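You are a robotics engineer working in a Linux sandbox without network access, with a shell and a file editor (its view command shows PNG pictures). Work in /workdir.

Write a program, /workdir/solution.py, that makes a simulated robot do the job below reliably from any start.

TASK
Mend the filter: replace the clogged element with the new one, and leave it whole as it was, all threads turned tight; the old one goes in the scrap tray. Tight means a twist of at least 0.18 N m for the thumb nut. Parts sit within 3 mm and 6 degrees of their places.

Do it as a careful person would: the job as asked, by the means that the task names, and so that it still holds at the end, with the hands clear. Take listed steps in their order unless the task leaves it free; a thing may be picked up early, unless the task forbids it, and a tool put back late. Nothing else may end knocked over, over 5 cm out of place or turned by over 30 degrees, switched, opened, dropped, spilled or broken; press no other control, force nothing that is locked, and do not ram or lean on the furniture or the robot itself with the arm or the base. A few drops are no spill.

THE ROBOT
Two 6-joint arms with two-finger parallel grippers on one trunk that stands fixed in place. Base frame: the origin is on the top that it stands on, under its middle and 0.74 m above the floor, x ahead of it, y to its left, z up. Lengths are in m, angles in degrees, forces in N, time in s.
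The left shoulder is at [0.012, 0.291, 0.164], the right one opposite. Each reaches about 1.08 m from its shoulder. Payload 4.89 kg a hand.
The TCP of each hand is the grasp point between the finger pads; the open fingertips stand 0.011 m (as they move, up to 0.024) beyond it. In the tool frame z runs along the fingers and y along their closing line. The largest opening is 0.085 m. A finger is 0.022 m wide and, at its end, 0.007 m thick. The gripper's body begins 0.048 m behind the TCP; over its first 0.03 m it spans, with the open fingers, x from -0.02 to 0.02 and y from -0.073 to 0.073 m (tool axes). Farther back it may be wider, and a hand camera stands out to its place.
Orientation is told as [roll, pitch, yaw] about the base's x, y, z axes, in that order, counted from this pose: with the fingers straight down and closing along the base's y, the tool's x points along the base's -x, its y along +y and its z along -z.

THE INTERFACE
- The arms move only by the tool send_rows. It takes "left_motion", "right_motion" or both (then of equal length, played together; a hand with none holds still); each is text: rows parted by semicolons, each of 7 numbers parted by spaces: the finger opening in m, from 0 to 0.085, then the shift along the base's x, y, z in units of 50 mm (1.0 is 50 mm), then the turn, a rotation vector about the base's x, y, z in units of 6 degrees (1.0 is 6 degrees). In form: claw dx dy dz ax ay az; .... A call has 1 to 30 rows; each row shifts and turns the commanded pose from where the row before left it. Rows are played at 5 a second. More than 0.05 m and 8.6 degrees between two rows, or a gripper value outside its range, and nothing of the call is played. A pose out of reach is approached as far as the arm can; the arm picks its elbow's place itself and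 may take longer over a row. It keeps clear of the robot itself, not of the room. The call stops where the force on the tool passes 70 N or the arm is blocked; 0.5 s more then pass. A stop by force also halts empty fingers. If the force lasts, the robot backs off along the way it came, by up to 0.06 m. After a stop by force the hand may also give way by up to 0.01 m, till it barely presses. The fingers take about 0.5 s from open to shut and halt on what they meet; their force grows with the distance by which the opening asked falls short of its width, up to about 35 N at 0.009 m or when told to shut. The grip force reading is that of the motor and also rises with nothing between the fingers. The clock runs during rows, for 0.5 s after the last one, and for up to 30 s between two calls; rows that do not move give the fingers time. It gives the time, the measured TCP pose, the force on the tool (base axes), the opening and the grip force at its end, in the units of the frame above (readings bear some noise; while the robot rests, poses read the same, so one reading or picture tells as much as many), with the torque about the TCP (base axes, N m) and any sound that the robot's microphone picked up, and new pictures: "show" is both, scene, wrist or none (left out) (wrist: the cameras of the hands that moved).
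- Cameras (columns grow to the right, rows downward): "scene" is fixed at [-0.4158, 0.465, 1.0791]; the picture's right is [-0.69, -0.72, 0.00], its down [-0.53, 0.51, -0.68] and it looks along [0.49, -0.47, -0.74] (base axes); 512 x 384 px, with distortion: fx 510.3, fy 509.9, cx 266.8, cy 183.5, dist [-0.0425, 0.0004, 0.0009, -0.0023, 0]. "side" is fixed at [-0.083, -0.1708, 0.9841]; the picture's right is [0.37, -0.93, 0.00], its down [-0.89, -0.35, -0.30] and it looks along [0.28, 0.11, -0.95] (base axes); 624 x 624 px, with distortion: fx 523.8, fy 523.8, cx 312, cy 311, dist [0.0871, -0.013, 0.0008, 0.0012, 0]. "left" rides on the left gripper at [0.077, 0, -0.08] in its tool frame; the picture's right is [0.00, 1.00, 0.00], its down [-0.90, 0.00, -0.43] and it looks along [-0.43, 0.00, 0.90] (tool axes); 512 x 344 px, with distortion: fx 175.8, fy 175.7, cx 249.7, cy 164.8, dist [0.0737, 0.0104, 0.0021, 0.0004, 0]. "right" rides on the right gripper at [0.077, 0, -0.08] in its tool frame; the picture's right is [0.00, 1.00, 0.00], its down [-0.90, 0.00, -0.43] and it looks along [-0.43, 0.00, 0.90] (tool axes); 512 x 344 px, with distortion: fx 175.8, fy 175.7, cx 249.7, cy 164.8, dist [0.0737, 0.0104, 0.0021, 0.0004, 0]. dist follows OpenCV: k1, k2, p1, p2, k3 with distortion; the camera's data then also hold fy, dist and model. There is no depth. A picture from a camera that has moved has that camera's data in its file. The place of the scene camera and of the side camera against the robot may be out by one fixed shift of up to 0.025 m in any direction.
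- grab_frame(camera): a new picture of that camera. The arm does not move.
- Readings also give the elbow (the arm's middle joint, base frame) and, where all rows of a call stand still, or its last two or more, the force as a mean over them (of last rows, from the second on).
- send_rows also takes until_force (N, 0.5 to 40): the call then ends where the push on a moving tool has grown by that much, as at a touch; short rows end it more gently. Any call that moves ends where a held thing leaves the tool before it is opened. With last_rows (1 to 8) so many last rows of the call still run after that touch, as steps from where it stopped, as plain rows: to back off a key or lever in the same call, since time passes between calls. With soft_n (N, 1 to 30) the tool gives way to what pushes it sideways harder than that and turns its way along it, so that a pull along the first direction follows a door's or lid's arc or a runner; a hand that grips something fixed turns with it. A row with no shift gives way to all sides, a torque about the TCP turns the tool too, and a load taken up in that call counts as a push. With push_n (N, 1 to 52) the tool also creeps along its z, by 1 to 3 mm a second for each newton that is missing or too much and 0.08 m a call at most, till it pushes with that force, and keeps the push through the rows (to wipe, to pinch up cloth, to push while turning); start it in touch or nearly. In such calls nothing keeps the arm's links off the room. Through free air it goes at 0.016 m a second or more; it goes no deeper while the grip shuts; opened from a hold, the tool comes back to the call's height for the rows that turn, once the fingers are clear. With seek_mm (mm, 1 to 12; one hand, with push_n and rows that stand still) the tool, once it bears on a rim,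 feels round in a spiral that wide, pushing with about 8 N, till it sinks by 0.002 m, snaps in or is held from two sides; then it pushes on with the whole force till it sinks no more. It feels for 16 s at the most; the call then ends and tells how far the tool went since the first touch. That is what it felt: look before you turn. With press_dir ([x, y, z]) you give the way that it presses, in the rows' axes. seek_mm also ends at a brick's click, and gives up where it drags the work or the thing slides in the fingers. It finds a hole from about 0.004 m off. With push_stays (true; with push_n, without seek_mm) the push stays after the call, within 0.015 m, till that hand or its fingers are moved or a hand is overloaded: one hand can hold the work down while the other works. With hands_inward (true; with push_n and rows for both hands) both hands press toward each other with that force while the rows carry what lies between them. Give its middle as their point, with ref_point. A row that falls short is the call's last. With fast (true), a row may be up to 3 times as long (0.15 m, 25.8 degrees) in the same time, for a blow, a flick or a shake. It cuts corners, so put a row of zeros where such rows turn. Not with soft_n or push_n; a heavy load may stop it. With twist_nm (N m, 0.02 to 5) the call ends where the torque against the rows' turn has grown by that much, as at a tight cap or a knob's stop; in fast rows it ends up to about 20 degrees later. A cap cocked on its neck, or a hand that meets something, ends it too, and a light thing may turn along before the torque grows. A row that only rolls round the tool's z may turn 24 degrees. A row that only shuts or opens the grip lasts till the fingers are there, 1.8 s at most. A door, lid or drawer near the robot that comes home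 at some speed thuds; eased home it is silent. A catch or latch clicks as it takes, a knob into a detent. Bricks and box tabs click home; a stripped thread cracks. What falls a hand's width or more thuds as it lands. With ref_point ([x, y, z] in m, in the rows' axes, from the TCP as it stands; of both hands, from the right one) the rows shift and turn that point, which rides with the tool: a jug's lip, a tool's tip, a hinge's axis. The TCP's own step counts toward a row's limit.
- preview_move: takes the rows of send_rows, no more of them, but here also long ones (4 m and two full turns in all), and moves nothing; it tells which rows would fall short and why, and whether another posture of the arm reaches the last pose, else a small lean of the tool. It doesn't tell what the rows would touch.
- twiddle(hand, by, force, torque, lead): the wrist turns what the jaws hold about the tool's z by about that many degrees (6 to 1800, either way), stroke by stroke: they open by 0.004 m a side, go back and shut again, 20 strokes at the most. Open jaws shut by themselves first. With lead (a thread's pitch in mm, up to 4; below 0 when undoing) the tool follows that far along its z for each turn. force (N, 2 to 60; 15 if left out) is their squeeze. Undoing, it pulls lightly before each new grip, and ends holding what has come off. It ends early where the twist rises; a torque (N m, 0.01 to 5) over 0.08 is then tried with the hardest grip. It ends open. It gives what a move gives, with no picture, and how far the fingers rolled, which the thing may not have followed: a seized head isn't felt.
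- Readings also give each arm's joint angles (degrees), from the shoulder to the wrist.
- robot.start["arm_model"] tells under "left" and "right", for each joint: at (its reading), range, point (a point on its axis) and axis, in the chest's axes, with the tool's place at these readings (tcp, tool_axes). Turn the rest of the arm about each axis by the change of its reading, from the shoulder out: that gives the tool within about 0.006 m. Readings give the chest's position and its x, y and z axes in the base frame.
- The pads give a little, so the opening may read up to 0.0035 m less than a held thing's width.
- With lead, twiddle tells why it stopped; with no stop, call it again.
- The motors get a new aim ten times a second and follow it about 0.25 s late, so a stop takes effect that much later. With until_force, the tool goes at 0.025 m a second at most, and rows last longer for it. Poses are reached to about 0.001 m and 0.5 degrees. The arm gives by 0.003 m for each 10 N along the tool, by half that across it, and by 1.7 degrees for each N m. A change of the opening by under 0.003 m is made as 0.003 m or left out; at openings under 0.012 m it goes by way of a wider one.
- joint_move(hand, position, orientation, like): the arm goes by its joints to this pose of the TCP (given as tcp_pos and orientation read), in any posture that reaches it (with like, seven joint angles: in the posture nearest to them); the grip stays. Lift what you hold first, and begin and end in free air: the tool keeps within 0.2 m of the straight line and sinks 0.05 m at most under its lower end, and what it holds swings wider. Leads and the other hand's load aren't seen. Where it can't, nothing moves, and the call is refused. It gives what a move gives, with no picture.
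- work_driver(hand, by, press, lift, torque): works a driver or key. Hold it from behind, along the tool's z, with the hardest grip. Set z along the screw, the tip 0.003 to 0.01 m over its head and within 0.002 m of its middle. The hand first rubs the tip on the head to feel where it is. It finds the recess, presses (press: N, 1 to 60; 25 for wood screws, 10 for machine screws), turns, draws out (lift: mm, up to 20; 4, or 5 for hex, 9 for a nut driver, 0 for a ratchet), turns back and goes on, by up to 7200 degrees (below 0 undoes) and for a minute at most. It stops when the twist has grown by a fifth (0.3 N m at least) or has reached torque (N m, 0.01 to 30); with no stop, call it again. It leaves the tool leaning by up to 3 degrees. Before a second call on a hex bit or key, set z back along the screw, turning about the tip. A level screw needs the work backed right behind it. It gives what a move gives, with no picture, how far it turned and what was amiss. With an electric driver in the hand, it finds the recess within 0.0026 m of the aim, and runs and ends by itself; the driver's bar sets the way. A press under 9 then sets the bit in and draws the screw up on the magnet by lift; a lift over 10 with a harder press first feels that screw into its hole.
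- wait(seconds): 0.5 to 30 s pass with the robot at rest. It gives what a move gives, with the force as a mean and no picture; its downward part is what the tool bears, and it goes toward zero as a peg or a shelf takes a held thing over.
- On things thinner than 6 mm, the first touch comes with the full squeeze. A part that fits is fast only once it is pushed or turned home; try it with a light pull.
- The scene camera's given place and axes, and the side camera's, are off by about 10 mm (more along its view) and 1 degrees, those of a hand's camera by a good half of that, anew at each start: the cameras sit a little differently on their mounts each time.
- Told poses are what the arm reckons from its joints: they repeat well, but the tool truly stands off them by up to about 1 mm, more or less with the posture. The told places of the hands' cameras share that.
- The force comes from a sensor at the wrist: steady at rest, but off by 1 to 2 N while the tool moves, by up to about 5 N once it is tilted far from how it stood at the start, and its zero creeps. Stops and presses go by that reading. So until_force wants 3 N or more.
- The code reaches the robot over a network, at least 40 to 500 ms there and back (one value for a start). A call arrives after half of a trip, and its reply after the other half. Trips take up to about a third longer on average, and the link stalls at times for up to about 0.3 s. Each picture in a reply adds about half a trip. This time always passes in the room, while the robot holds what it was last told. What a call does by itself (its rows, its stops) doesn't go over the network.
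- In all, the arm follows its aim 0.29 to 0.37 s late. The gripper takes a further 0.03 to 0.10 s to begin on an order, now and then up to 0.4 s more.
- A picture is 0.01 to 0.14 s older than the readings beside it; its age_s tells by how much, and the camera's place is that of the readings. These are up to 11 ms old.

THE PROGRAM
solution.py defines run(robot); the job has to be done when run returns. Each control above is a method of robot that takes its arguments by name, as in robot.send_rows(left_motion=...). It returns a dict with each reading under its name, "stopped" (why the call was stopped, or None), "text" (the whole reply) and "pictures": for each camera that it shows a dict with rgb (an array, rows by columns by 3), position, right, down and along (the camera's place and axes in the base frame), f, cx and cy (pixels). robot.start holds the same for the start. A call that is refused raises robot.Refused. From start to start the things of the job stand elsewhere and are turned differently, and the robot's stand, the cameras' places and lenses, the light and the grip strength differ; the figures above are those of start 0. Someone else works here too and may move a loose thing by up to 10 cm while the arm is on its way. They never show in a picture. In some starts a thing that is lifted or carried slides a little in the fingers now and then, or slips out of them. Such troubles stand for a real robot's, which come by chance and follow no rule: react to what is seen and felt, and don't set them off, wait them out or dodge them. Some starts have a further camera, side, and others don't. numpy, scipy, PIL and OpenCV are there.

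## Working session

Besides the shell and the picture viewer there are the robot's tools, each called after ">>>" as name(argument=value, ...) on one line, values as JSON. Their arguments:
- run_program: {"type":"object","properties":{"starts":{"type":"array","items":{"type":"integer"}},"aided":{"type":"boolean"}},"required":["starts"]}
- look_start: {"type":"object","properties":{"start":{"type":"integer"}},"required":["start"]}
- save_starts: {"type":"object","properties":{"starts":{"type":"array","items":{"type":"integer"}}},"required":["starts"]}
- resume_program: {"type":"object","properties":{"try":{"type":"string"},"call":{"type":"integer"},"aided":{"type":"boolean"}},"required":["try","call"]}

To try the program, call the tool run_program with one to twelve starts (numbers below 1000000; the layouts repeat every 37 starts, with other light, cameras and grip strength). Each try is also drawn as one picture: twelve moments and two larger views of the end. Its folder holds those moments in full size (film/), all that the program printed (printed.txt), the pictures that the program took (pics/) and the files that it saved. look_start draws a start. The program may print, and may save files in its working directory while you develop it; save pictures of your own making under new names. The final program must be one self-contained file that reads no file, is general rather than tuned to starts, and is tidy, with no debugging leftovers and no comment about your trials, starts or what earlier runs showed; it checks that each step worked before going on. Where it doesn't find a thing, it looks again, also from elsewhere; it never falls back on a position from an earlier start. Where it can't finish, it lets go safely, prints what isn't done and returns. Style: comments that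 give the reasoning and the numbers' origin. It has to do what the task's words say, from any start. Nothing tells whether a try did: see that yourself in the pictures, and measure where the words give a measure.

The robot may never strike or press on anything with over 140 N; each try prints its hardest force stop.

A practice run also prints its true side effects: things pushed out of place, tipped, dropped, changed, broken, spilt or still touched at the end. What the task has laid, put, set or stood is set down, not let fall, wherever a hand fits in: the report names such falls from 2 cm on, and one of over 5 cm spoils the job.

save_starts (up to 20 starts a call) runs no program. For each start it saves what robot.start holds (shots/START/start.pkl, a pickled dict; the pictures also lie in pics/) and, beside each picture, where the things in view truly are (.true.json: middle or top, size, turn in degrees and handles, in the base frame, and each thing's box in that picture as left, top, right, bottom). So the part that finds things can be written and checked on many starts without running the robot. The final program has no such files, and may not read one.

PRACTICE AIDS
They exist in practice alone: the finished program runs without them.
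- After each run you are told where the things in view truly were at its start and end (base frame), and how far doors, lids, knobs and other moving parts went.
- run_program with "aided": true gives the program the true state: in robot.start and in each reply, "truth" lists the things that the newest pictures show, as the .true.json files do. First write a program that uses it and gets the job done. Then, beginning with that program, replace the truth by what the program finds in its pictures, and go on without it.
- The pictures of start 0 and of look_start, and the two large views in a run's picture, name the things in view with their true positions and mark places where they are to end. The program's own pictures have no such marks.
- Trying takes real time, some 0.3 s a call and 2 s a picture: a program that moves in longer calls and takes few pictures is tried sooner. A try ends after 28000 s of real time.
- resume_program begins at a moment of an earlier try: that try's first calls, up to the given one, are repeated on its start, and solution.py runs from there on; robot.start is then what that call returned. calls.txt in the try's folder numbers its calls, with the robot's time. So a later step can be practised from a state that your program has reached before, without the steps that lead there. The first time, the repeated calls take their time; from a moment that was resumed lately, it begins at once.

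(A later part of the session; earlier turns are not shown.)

View /workdir/v/a.png

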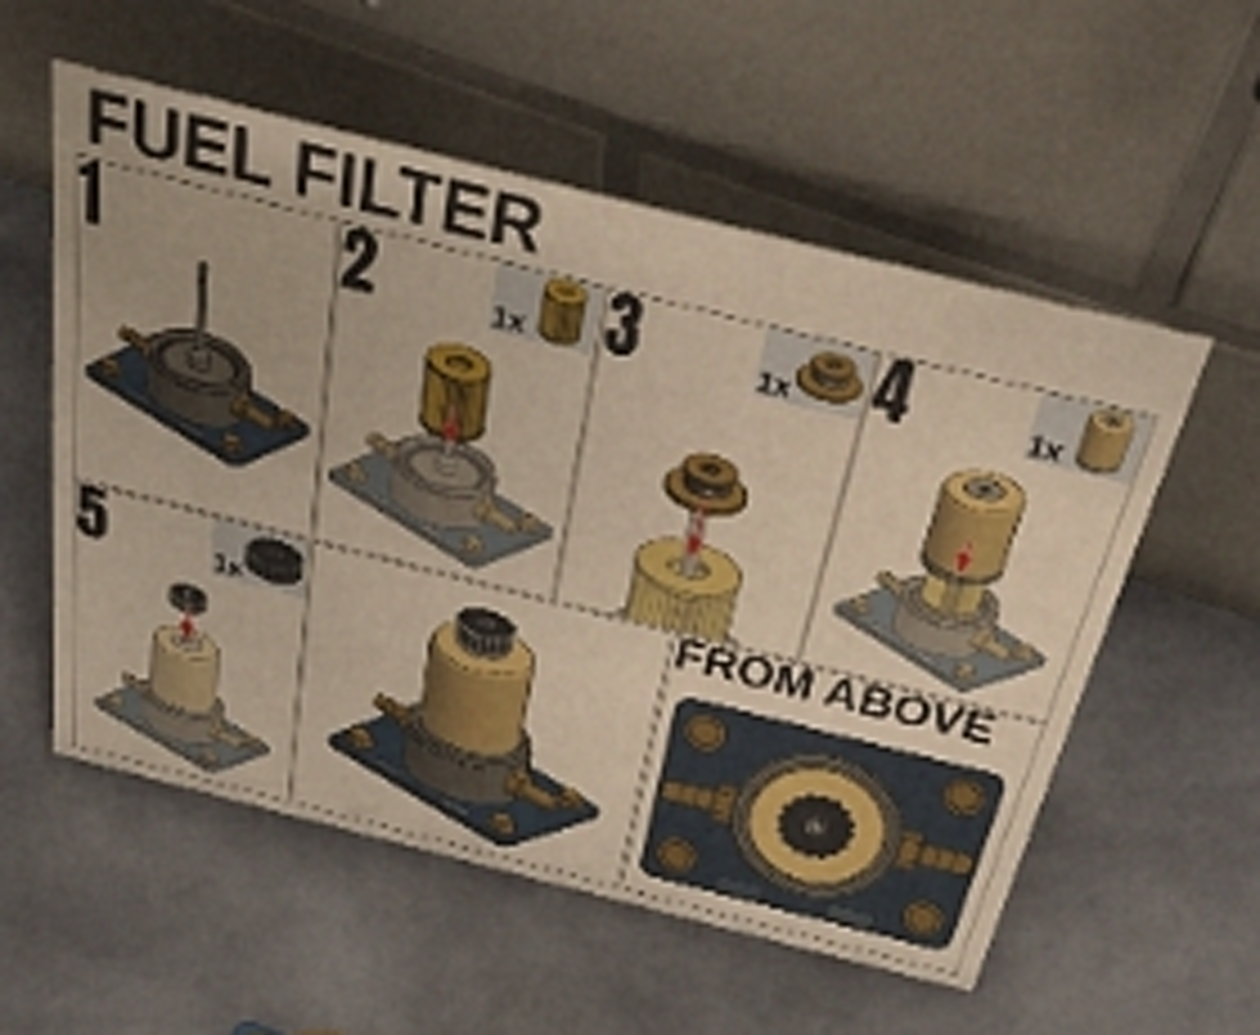

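View /workdir/v/b.png

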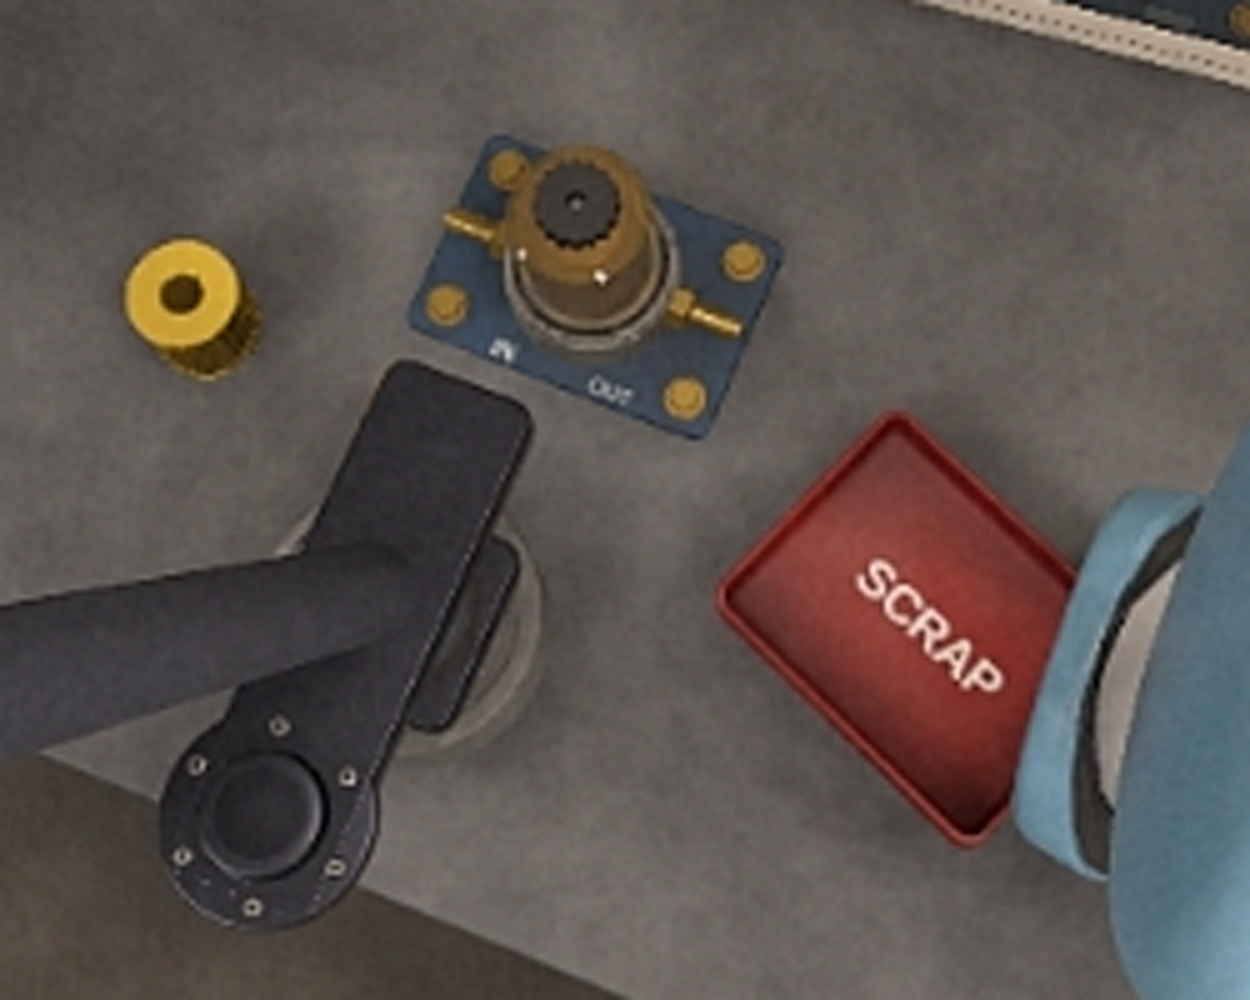

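View /workdir/v/c.png

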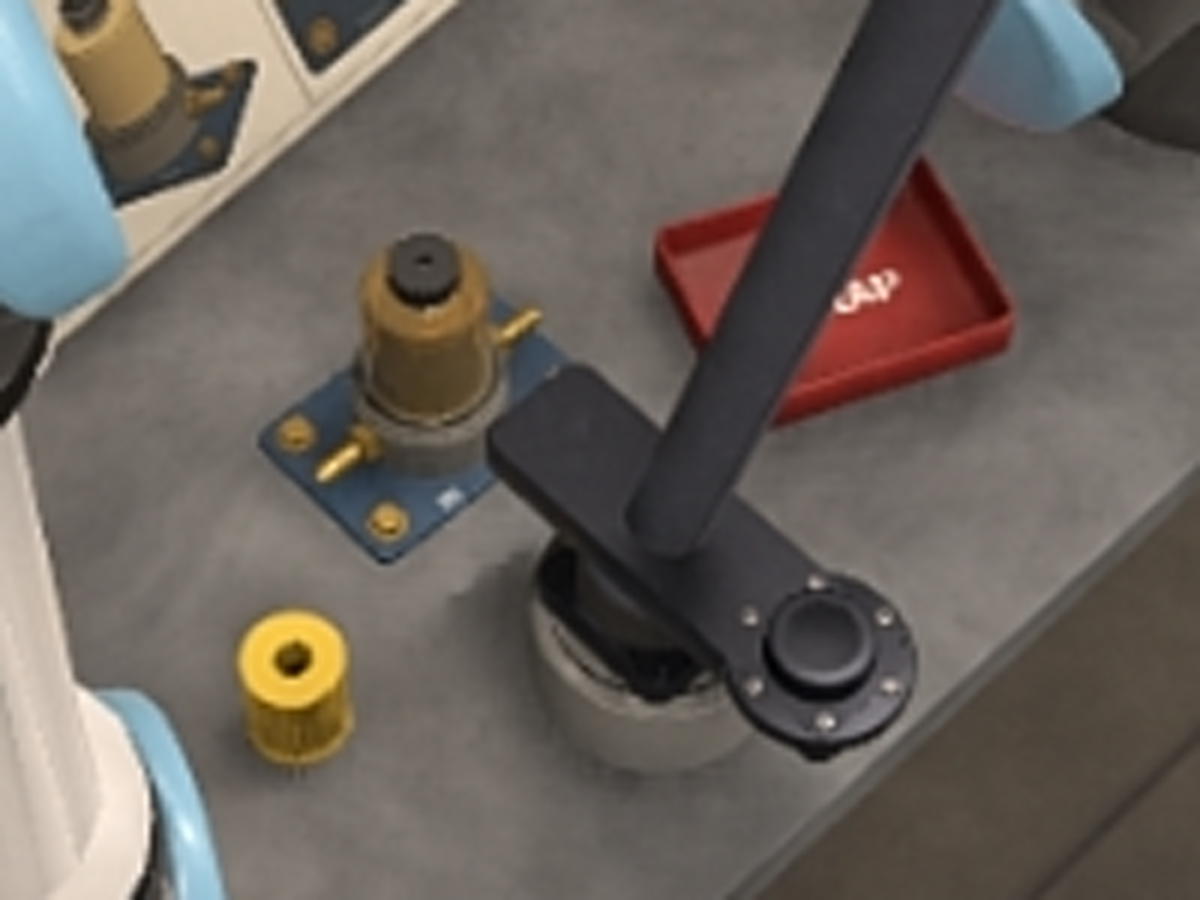

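```bash
cd /workdir; cat > tab.py <<'E'
import pickle, json, glob, numpy as np
for s in range(37):
    d=pickle.load(open(f'shots/{s}/start.pkl','rb'))
    th={}
    for f in glob.glob(f'shots/{s}/pics/*.true.json'):
        for t in json.load(open(f))['things']: th.setdefault(t['name'],{}).update(t)
    print(s, len(d['pictures']), 'L',d['left_tcp_pos'],'R',d['right_tcp_pos'], d['left_orientation'] if any(d['left_orientation']) else '', 'sc',d['pictures']['scene']['position'],'si',d['pictures']['side']['position'] if 'side' in d['pictures'] else None)
    print('    ', ' | '.join(f"{n[:9]} {t.get('centre',t.get('top'))} {t.get('yaw','')}" for n,t in sorted(th.items()) if n not in('spring seat','clogged element','filter bowl')))
E
python3 tab.py; cat shots/1/pics/000_side.true.json
```

```text
0 4 L [0.457, 0.1284, 0.321] R [0.4899, -0.2735, 0.3249]  sc [-0.4158  0.465   1.0791] si [-0.083  -0.1708  0.9841]
     filter le [0.389, -0.018, 0.133] -84.0 | new eleme [0.076, 0.121, 0.024] -176.0 | scrap tra [0.07, -0.176, 0.004] -112.0 | thumb nut [0.145, -0.01, 0.104] -90.0
1 4 L [0.386, 0.2764, 0.3664] R [0.3834, -0.2822, 0.3667]  sc [-0.0892  0.0135  0.8018] si [ 0.0277 -0.0999  1.0408]
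     filter le [0.228, 0.126, 0.136] -83.0 | light swi [0.484, 0.25, 0.453]  | new eleme [0.055, 0.171, 0.024] -44.0 | scrap tra [0.195, -0.222, 0.013] -92.0 | thumb nut [0.095, 0.04, 0.104] -88.0
2 4 L [0.4627, 0.1056, 0.382] R [0.4817, -0.2874, 0.3735]  sc [0.3111 0.624  0.6112] si [-0.1561 -0.1533  0.9891]
     filter le [0.353, -0.075, 0.133] -89.0 | light swi [0.534, 0.2, 0.453]  | new eleme [0.046, 0.08, 0.024] -176.0 | scrap tra [0.074, -0.191, 0.004] -117.0 | thumb nut [0.145, -0.01, 0.104] -90.0
3 4 L [0.4321, 0.3582, 0.2958] R [0.3837, -0.282, 0.2953]  sc [-0.0975 -0.0225  0.7984] si [0.072  0.1628 1.0797]
     filter le [0.338, 0.096, 0.133] -96.0 | light swi [0.484, 0.25, 0.453]  | new eleme [0.063, 0.189, 0.024] 6.0 | scrap tra [0.024, -0.23, 0.004] -52.0 | thumb nut [0.095, 0.04, 0.104] -90.0
4 4 L [0.4529, 0.1429, 0.3034] R [0.462, -0.318, 0.3019] [0.0, 0.0, 0.1] sc [-0.0956 -0.0176  0.7985] si [0.1423 0.0599 1.0111]
     filter le [0.398, -0.123, 0.133] -96.0 | new eleme [0.139, 0.092, 0.024] 84.0 | scrap tra [0.063, -0.189, 0.004] -105.0 | thumb nut [0.145, -0.01, 0.104] -90.0
5 4 L [0.4665, 0.0882, 0.308] R [0.4049, -0.2479, 0.3977]  sc [-0.6376  1.042   0.948 ] si [ 0.2131 -0.2549  0.9644]
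     filter le [0.355, -0.014, 0.133] -92.0 | light swi [0.533, 0.2, 0.453]  | new eleme [0.066, 0.075, 0.024] 98.0 | scrap tra [0.141, -0.16, 0.004] -74.0 | thumb nut [0.145, -0.01, 0.104] -90.0
6 4 L [0.5472, 0.1254, 0.328] R [0.6182, -0.4581, 0.3062] [0.0, 0.0, 0.1] sc [1.1664 0.9571 1.0849] si [ 0.5357 -0.1236  1.0702]
     new eleme [0.188, -0.173, 0.024] -34.0 | scrap tra [0.09, 0.153, 0.004] 97.0 | thumb nut [0.105, -0.04, 0.104] 90.0
7 4 L [0.4476, 0.1579, 0.3831] R [0.3839, -0.2818, 0.2723] [0.2, -0.1, 0.3] sc [-0.0909  0.0026  0.8   ] si [-0.0543 -0.0735  0.9855]
     filter le [0.352, 0.087, 0.133] -91.0 | new eleme [0.107, 0.21, 0.024] -171.0 | scrap tra [0.27, -0.24, 0.013] -51.0 | thumb nut [0.145, -0.01, 0.104] -90.0
8 4 L [0.4323, 0.4821, 0.289] R [0.3838, -0.2821, 0.289]  sc [-0.0166 -0.5195  0.8257] si [ 0.2208 -0.0367  1.0847]
     bolt cart [0.17, -0.53, 0.012] -95.0 | filter le [0.389, 0.098, 0.133] -79.0 | grease ti [0.255, -0.535, 0.012] -90.0 | light swi [0.534, 0.3, 0.453]  | new eleme [0.122, 0.229, 0.024] 145.0 | scrap tra [0.113, -0.188, 0.013] -121.0 | thumb nut [0.145, 0.09, 0.104] -90.0
9 4 L [0.4364, 0.1864, 0.3164] R [0.4314, -0.198, 0.3459]  sc [-0.0866 -0.0103  0.8032] si [-0.0743  0.0357  0.9865]
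     filter le [0.359, -0.04, 0.133] -86.0 | new eleme [0.161, 0.22, 0.024] -84.0 | scrap tra [0.049, -0.218, 0.004] -76.0 | thumb nut [0.145, -0.01, 0.104] -90.0
10 4 L [0.4218, 0.3686, 0.3291] R [0.3876, -0.0276, 0.3758] [-0.2, -0.2, 0.1] sc [-0.0936 -0.0096  0.7987] si [ 0.2214 -0.1953  1.0297]
     filter le [0.354, -0.017, 0.133] -96.0 | light swi [0.484, 0.25, 0.453]  | new eleme [0.078, 0.233, 0.024] -10.0 | scrap tra [0.08, -0.211, 0.004] -95.0 | thumb nut [0.095, 0.04, 0.104] -90.0
11 4 L [0.4614, 0.1139, 0.3096] R [0.432, -0.1963, 0.3021] [0.0, -0.1, 0.0] sc [0.0919 0.6127 0.6123] si [-0.1439 -0.0939  0.9193]
     filter le [0.416, -0.027, 0.133] -91.0 | new eleme [0.101, 0.146, 0.024] 67.0 | scrap tra [0.137, -0.191, 0.013] -112.0 | thumb nut [0.145, -0.01, 0.104] -90.0
12 4 L [0.4615, 0.1125, 0.3596] R [0.4301, -0.3591, 0.3491] [-0.1, 0.0, 0.1] sc [0.2839 0.395  0.8667] si [-0.2653  0.1566  1.2956]
     filter le [0.364, 0.015, 0.133] -97.0 | new eleme [0.047, 0.102, 0.024] 69.0 | scrap tra [0.11, -0.242, 0.004] -92.0 | thumb nut [0.145, -0.01, 0.104] -90.0
13 4 L [0.4793, 0.462, 0.2981] R [0.3878, 0.0257, 0.322] [-0.1, 0.1, 0.0] sc [-0.3505 -0.3296  0.8105] si [0.1825 0.3128 1.0827]
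     filter le [0.381, 0.165, 0.133] -94.0 | light swi [0.534, 0.3, 0.453]  | new eleme [0.229, 0.16, 0.024] -106.0 | scrap tra [0.067, -0.165, 0.004] -62.0 | thumb nut [0.145, 0.09, 0.104] -90.0
14 4 L [0.4448, 0.1668, 0.3968] R [0.4564, -0.3272, 0.396]  sc [-0.3418  0.4472  0.7201] si [-0.0602 -0.0826  1.0561]
     filter le [0.376, -0.119, 0.133] -91.0 | new eleme [0.032, 0.117, 0.024] 164.0 | scrap tra [0.144, -0.174, 0.004] -122.0 | thumb nut [0.145, -0.01, 0.104] -90.0
15 4 L [0.4483, 0.1562, 0.3832] R [0.4623, -0.3181, 0.372]  sc [-0.0798  0.0065  0.8078] si [ 0.173  -0.1214  1.0787]
     filter le [0.403, -0.061, 0.133] -89.0 | light swi [0.534, 0.2, 0.453]  | new eleme [0.025, 0.221, 0.024] -121.0 | scrap tra [0.223, -0.28, 0.013] -84.0 | thumb nut [0.145, -0.01, 0.104] -90.0
16 4 L [0.4556, 0.1335, 0.3621] R [0.4772, -0.2954, 0.2932]  sc [-0.0954  0.0029  0.7974] si [0.0616 0.081  1.0059]
     filter le [0.406, -0.06, 0.133] -94.0 | new eleme [0.168, 0.171, 0.024] 159.0 | scrap tra [0.101, -0.18, 0.004] -129.0 | thumb nut [0.145, -0.01, 0.104] -90.0
17 4 L [0.4633, 0.1039, 0.3719] R [0.5403, -0.3079, 0.3812]  sc [0.5108 0.5498 0.7385] si [ 0.5187 -0.0112  1.0025]
     new eleme [0.249, -0.045, 0.024] 118.0 | scrap tra [0.147, 0.138, 0.004] 56.0 | thumb nut [0.105, -0.04, 0.104] 90.0
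18 4 L [0.3859, 0.5408, 0.324] R [0.388, 0.0027, 0.3797] [0.2, -0.1, 0.0] sc [ 0.2523 -0.6389  0.63  ] si [-1.5917  2.2689  0.6703]
     filter le [0.4, 0.126, 0.133] -90.0 | light swi [0.534, 0.3, 0.453]  | new eleme [0.073, 0.199, 0.024] -78.0 | scrap tra [0.091, -0.171, 0.004] -119.0 | thumb nut [0.145, 0.09, 0.104] -90.0
19 4 L [0.448, 0.1568, 0.3171] R [0.4805, -0.2895, 0.2938]  sc [-0.0957 -0.0033  0.7972] si [ 0.1218 -0.0762  1.0483]
     filter le [0.395, 0.101, 0.133] -90.0 | new eleme [0.101, 0.13, 0.024] -116.0 | scrap tra [0.069, -0.176, 0.004] -79.0 | thumb nut [0.145, -0.01, 0.104] -90.0
20 4 L [0.4715, 0.5533, 0.3511] R [0.4741, 0.0183, 0.3296]  sc [-0.4164 -0.4329  0.6594] si [-0.1543  0.0734  1.09  ]
     filter le [0.389, 0.011, 0.133] -91.0 | light swi [0.534, 0.3, 0.453]  | new eleme [0.083, 0.171, 0.024] -130.0 | scrap tra [0.057, -0.142, 0.004] -119.0 | thumb nut [0.145, 0.09, 0.104] -90.0
21 4 L [0.4627, 0.1058, 0.3077] R [0.4591, -0.3208, 0.3091]  sc [ 0.3631 -0.5261  0.8437] si [-0.9866 -0.9768  0.7027]
     filter le [0.364, 0.104, 0.133] -98.0 | new eleme [0.136, 0.083, 0.024] -120.0 | scrap tra [0.142, -0.196, 0.004] -74.0 | thumb nut [0.145, -0.01, 0.104] -90.0
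22 4 L [0.3824, 0.4815, 0.394] R [0.3879, 0.0257, 0.3247] [-0.1, 0.0, 0.0] sc [-0.0848 -0.002   0.8039] si [ 0.0286 -0.0534  1.078 ]
     filter le [0.356, -0.037, 0.133] -91.0 | light swi [0.534, 0.3, 0.453]  | new eleme [0.021, 0.175, 0.024] -7.0 | scrap tra [0.138, -0.097, 0.013] -83.0 | thumb nut [0.145, 0.09, 0.104] -90.0
23 4 L [0.462, 0.11, 0.3522] R [0.4366, -0.352, 0.3412] [0.0, -0.1, 0.0] sc [-0.3852  0.5306  1.1135] si [-0.1768 -0.2142  0.9978]
     filter le [0.353, 0.033, 0.133] -93.0 | light swi [0.534, 0.2, 0.453]  | new eleme [0.011, 0.118, 0.024] 178.0 | thumb nut [0.145, -0.01, 0.104] -90.0
24 4 L [0.4393, 0.1795, 0.3595] R [0.4818, -0.2881, 0.3549]  sc [-0.5525  0.6443  1.3914] si [-0.0794 -0.1337  0.9692]
     filter le [0.393, 0.031, 0.133] -84.0 | new eleme [0.161, 0.147, 0.024] -160.0 | scrap tra [0.184, -0.178, 0.004] -103.0 | thumb nut [0.145, -0.01, 0.104] -90.0
25 4 L [0.4617, 0.4546, 0.3187] R [0.3835, -0.2823, 0.3176] [0.0, -0.1, 0.0] sc [-0.8506  0.9911  1.1918] si [-0.1606  0.1044  1.0688]
     bolt cart [0.17, -0.53, 0.012] -95.0 | filter le [0.386, 0.027, 0.133] -79.0 | grease ti [0.255, -0.535, 0.012] -90.0 | new eleme [0.058, 0.081, 0.024] 175.0 | scrap tra [0.078, -0.165, 0.004] -89.0 | thumb nut [0.145, 0.09, 0.104] -90.0
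26 4 L [0.4375, 0.1836, 0.3683] R [0.3643, -0.1346, 0.3761]  sc [-0.2855  0.4948  0.7274] si [-0.1527 -0.2335  1.002 ]
     filter le [0.32, -0.014, 0.133] -81.0 | new eleme [0.016, 0.118, 0.024] -178.0 | scrap tra [0.102, -0.23, 0.004] -65.0 | thumb nut [0.095, 0.04, 0.104] -90.0
27 4 L [0.3939, 0.4005, 0.3418] R [0.4746, -0.0001, 0.3309]  sc [-0.0909 -0.0082  0.8003] si [0.1299 0.104  1.016 ]
     filter le [0.377, -0.003, 0.133] -85.0 | light swi [0.534, 0.3, 0.453]  | new eleme [0.15, 0.191, 0.024] -137.0 | scrap tra [0.149, -0.169, 0.004] -98.0 | thumb nut [0.145, 0.09, 0.104] -90.0
28 4 L [0.4637, 0.1006, 0.298] R [0.4782, -0.3525, 0.3351]  sc [0.3165 0.5302 0.6476] si [-0.0899 -0.1226  0.9572]
     filter le [0.409, -0.075, 0.133] -93.0 | new eleme [0.249, 0.073, 0.024] 7.0 | scrap tra [0.185, -0.207, 0.004] -80.0 | thumb nut [0.145, -0.01, 0.104] -90.0
29 4 L [0.4514, 0.1457, 0.3107] R [0.4633, -0.3175, 0.3464]  sc [0.2658 1.205  1.1124] si [-0.1611 -0.1085  0.9707]
     filter le [0.35, -0.026, 0.133] -86.0 | light swi [0.534, 0.2, 0.453]  | new eleme [0.152, 0.138, 0.024] 90.0 | scrap tra [0.088, -0.214, 0.004] -111.0 | thumb nut [0.145, -0.01, 0.104] -90.0
30 4 L [0.4544, 0.1397, 0.3291] R [0.423, -0.2153, 0.397]  sc [-0.285   0.3691  0.7132] si [ 0.0878 -0.0469  0.9889]
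     filter le [0.356, -0.098, 0.133] -89.0 | new eleme [0.133, 0.141, 0.024] 177.0 | scrap tra [0.097, -0.179, 0.004] -114.0 | thumb nut [0.145, -0.01, 0.104] -90.0
31 4 L [0.4361, 0.1876, 0.3452] R [0.439, -0.1804, 0.3084]  sc [0.264  0.6923 0.6081] si [-0.1245 -0.1109  0.9981]
     filter le [0.363, -0.097, 0.133] -84.0 | new eleme [0.199, 0.259, 0.024] 66.0 | scrap tra [0.046, -0.265, 0.004] -77.0 | thumb nut [0.145, -0.01, 0.104] -90.0
32 4 L [0.3874, 0.5186, 0.3612] R [0.4744, -0.0139, 0.3545] [0.0, 0.0, 0.1] sc [-0.0919 -0.0043  0.7995] si [ 0.0523 -0.0721  1.0627]
     filter le [0.37, -0.006, 0.133] -89.0 | light swi [0.534, 0.3, 0.453]  | new eleme [0.035, 0.186, 0.024] -79.0 | scrap tra [0.148, -0.163, 0.004] -93.0 | thumb nut [0.145, 0.09, 0.104] -90.0
33 4 L [0.4454, 0.1627, 0.3098] R [0.4858, -0.281, 0.3907] [0.0, -0.1, 0.0] sc [-0.3545  0.5841  0.6189] si [-0.0941  0.2351  1.0199]
     filter le [0.403, 0.052, 0.133] -92.0 | light swi [0.534, 0.2, 0.453]  | new eleme [0.004, 0.131, 0.024] 88.0 | scrap tra [0.204, -0.176, 0.004] -94.0 | thumb nut [0.145, -0.01, 0.104] -90.0
34 4 L [0.3719, 0.1119, 0.3872] R [0.3838, -0.2822, 0.2718]  sc [-0.0922  0.0048  0.7993] si [-0.0683 -0.1722  0.9796]
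     filter le [0.353, 0.085, 0.133] -93.0 | light swi [0.534, 0.2, 0.453]  | new eleme [0.053, 0.087, 0.024] 14.0 | scrap tra [0.063, -0.157, 0.013] -73.0 | thumb nut [0.145, -0.01, 0.104] -90.0
35 4 L [0.4589, 0.1238, 0.3067] R [0.4837, -0.2845, 0.2884]  sc [-0.0957  0.0054  0.7973] si [-0.0635  0.0184  0.9936]
     filter le [0.392, 0.061, 0.133] -86.0 | new eleme [0.17, 0.144, 0.024] -133.0 | scrap tra [0.088, -0.19, 0.004] -95.0 | thumb nut [0.145, -0.01, 0.104] -90.0
36 4 L [0.4412, 0.6193, 0.3403] R [0.4745, -0.0015, 0.298]  sc [-0.4062 -0.3348  0.7934] si [0.2648 0.0069 1.1284]
     filter le [0.397, 0.148, 0.133] -97.0 | new eleme [0.015, 0.112, 0.024] 41.0 | scrap tra [0.058, -0.149, 0.004] -104.0 | thumb nut [0.145, 0.09, 0.104] -90.0
{"time_s": 0.0, "things": [{"name": "new element", "centre": [0.055, 0.171, 0.024], "size": [0.04, 0.04, 0.048], "yaw": -44.0, "tilt": 0, "foot_top_z": [0.0, 0.048], "box": [153, 357, 183, 384]}, {"name": "spring seat", "centre": [0.095, 0.04, 0.086], "size": [0.03, 0.03, 0.012], "yaw": -90.0, "tilt": 0, "foot_top_z": [0.08, 0.092], "box": [236, 367, 253, 382]}, {"name": "filter bowl", "centre": [0.095, 0.04, 0.064], "size": [0.053, 0.053, 0.064], "yaw": -88.0, "tilt": 0, "foot_top_z": [0.032, 0.097], "box": [227, 356, 263, 391]}, {"name": "thumb nut", "centre": [0.095, 0.04, 0.104], "size": [0.03, 0.03, 0.015], "yaw": -88.0, "tilt": 0, "foot_top_z": [0.096, 0.111], "box": [232, 361, 252, 381]}, {"name": "clogged element", "centre": [0.095, 0.04, 0.056], "size": [0.04, 0.04, 0.048], "yaw": -90.0, "tilt": 0, "foot_top_z": [0.032, 0.08], "box": [231, 361, 259, 388]}, {"name": "scrap tray", "top": [0.195, -0.222, 0.004], "size": [0.118, 0.088], "yaw": -92.0}, {"name": "light switch rocker", "centre": [0.484, 0.25, 0.453], "handles":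 [[0.484, 0.25, 0.433]], "moves": "turns", "axis": [0.0, -1.0, 0.0], "pivot": [0.485, 0.25, 0.453], "now": 7.0, "shut_open": [-7.0, 7.0]}, {"name": "filter leaflet", "centre": [0.228, 0.126, 0.136], "size": [0.42, 0.193, 0.265], "yaw": -83.0, "tilt": 2, "foot_top_z": [0.0, 0.271], "box": [76, 168, 365, 376]}, {"name": "scrap tray", "centre": [0.195, -0.222, 0.013], "size": [0.13, 0.1, 0.026], "yaw": -92.0, "tilt": 0, "foot_top_z": [0.0, 0.026], "box": [364, 339, 456, 421]}]}
```

```bash
cd /workdir; python3 -c "
import pickle,cv2,numpy as np
for cam,sz,n in (('scene',(512,384),12),('side',(400,400),20)):
  ims=[]
  for s in range(37):
    d=pickle.load(open(f'shots/{s}/start.pkl','rb'))
    if cam in d['pictures']:
        im=cv2.resize(d['pictures'][cam]['rgb'][:,:,::-1],sz,interpolation=cv2.INTER_AREA)
    else: im=np.zeros((sz[1],sz[0],3),np.uint8)
    cv2.putText(im,str(s),(5,25),0,0.9,(0,255,0),2)
    ims.append(im)
  w=4 if cam=='scene' else 5
  while len(ims)%n: ims.append(ims[0]*0)
  for k in range(len(ims)//n):
    g=ims[k*n:(k+1)*n]
    cv2.imwrite(f'v/{cam}{k}.png',np.vstack([np.hstack(g[i:i+w]) for i in range(0,n,w)]))
"
```

```text
(no output)
```

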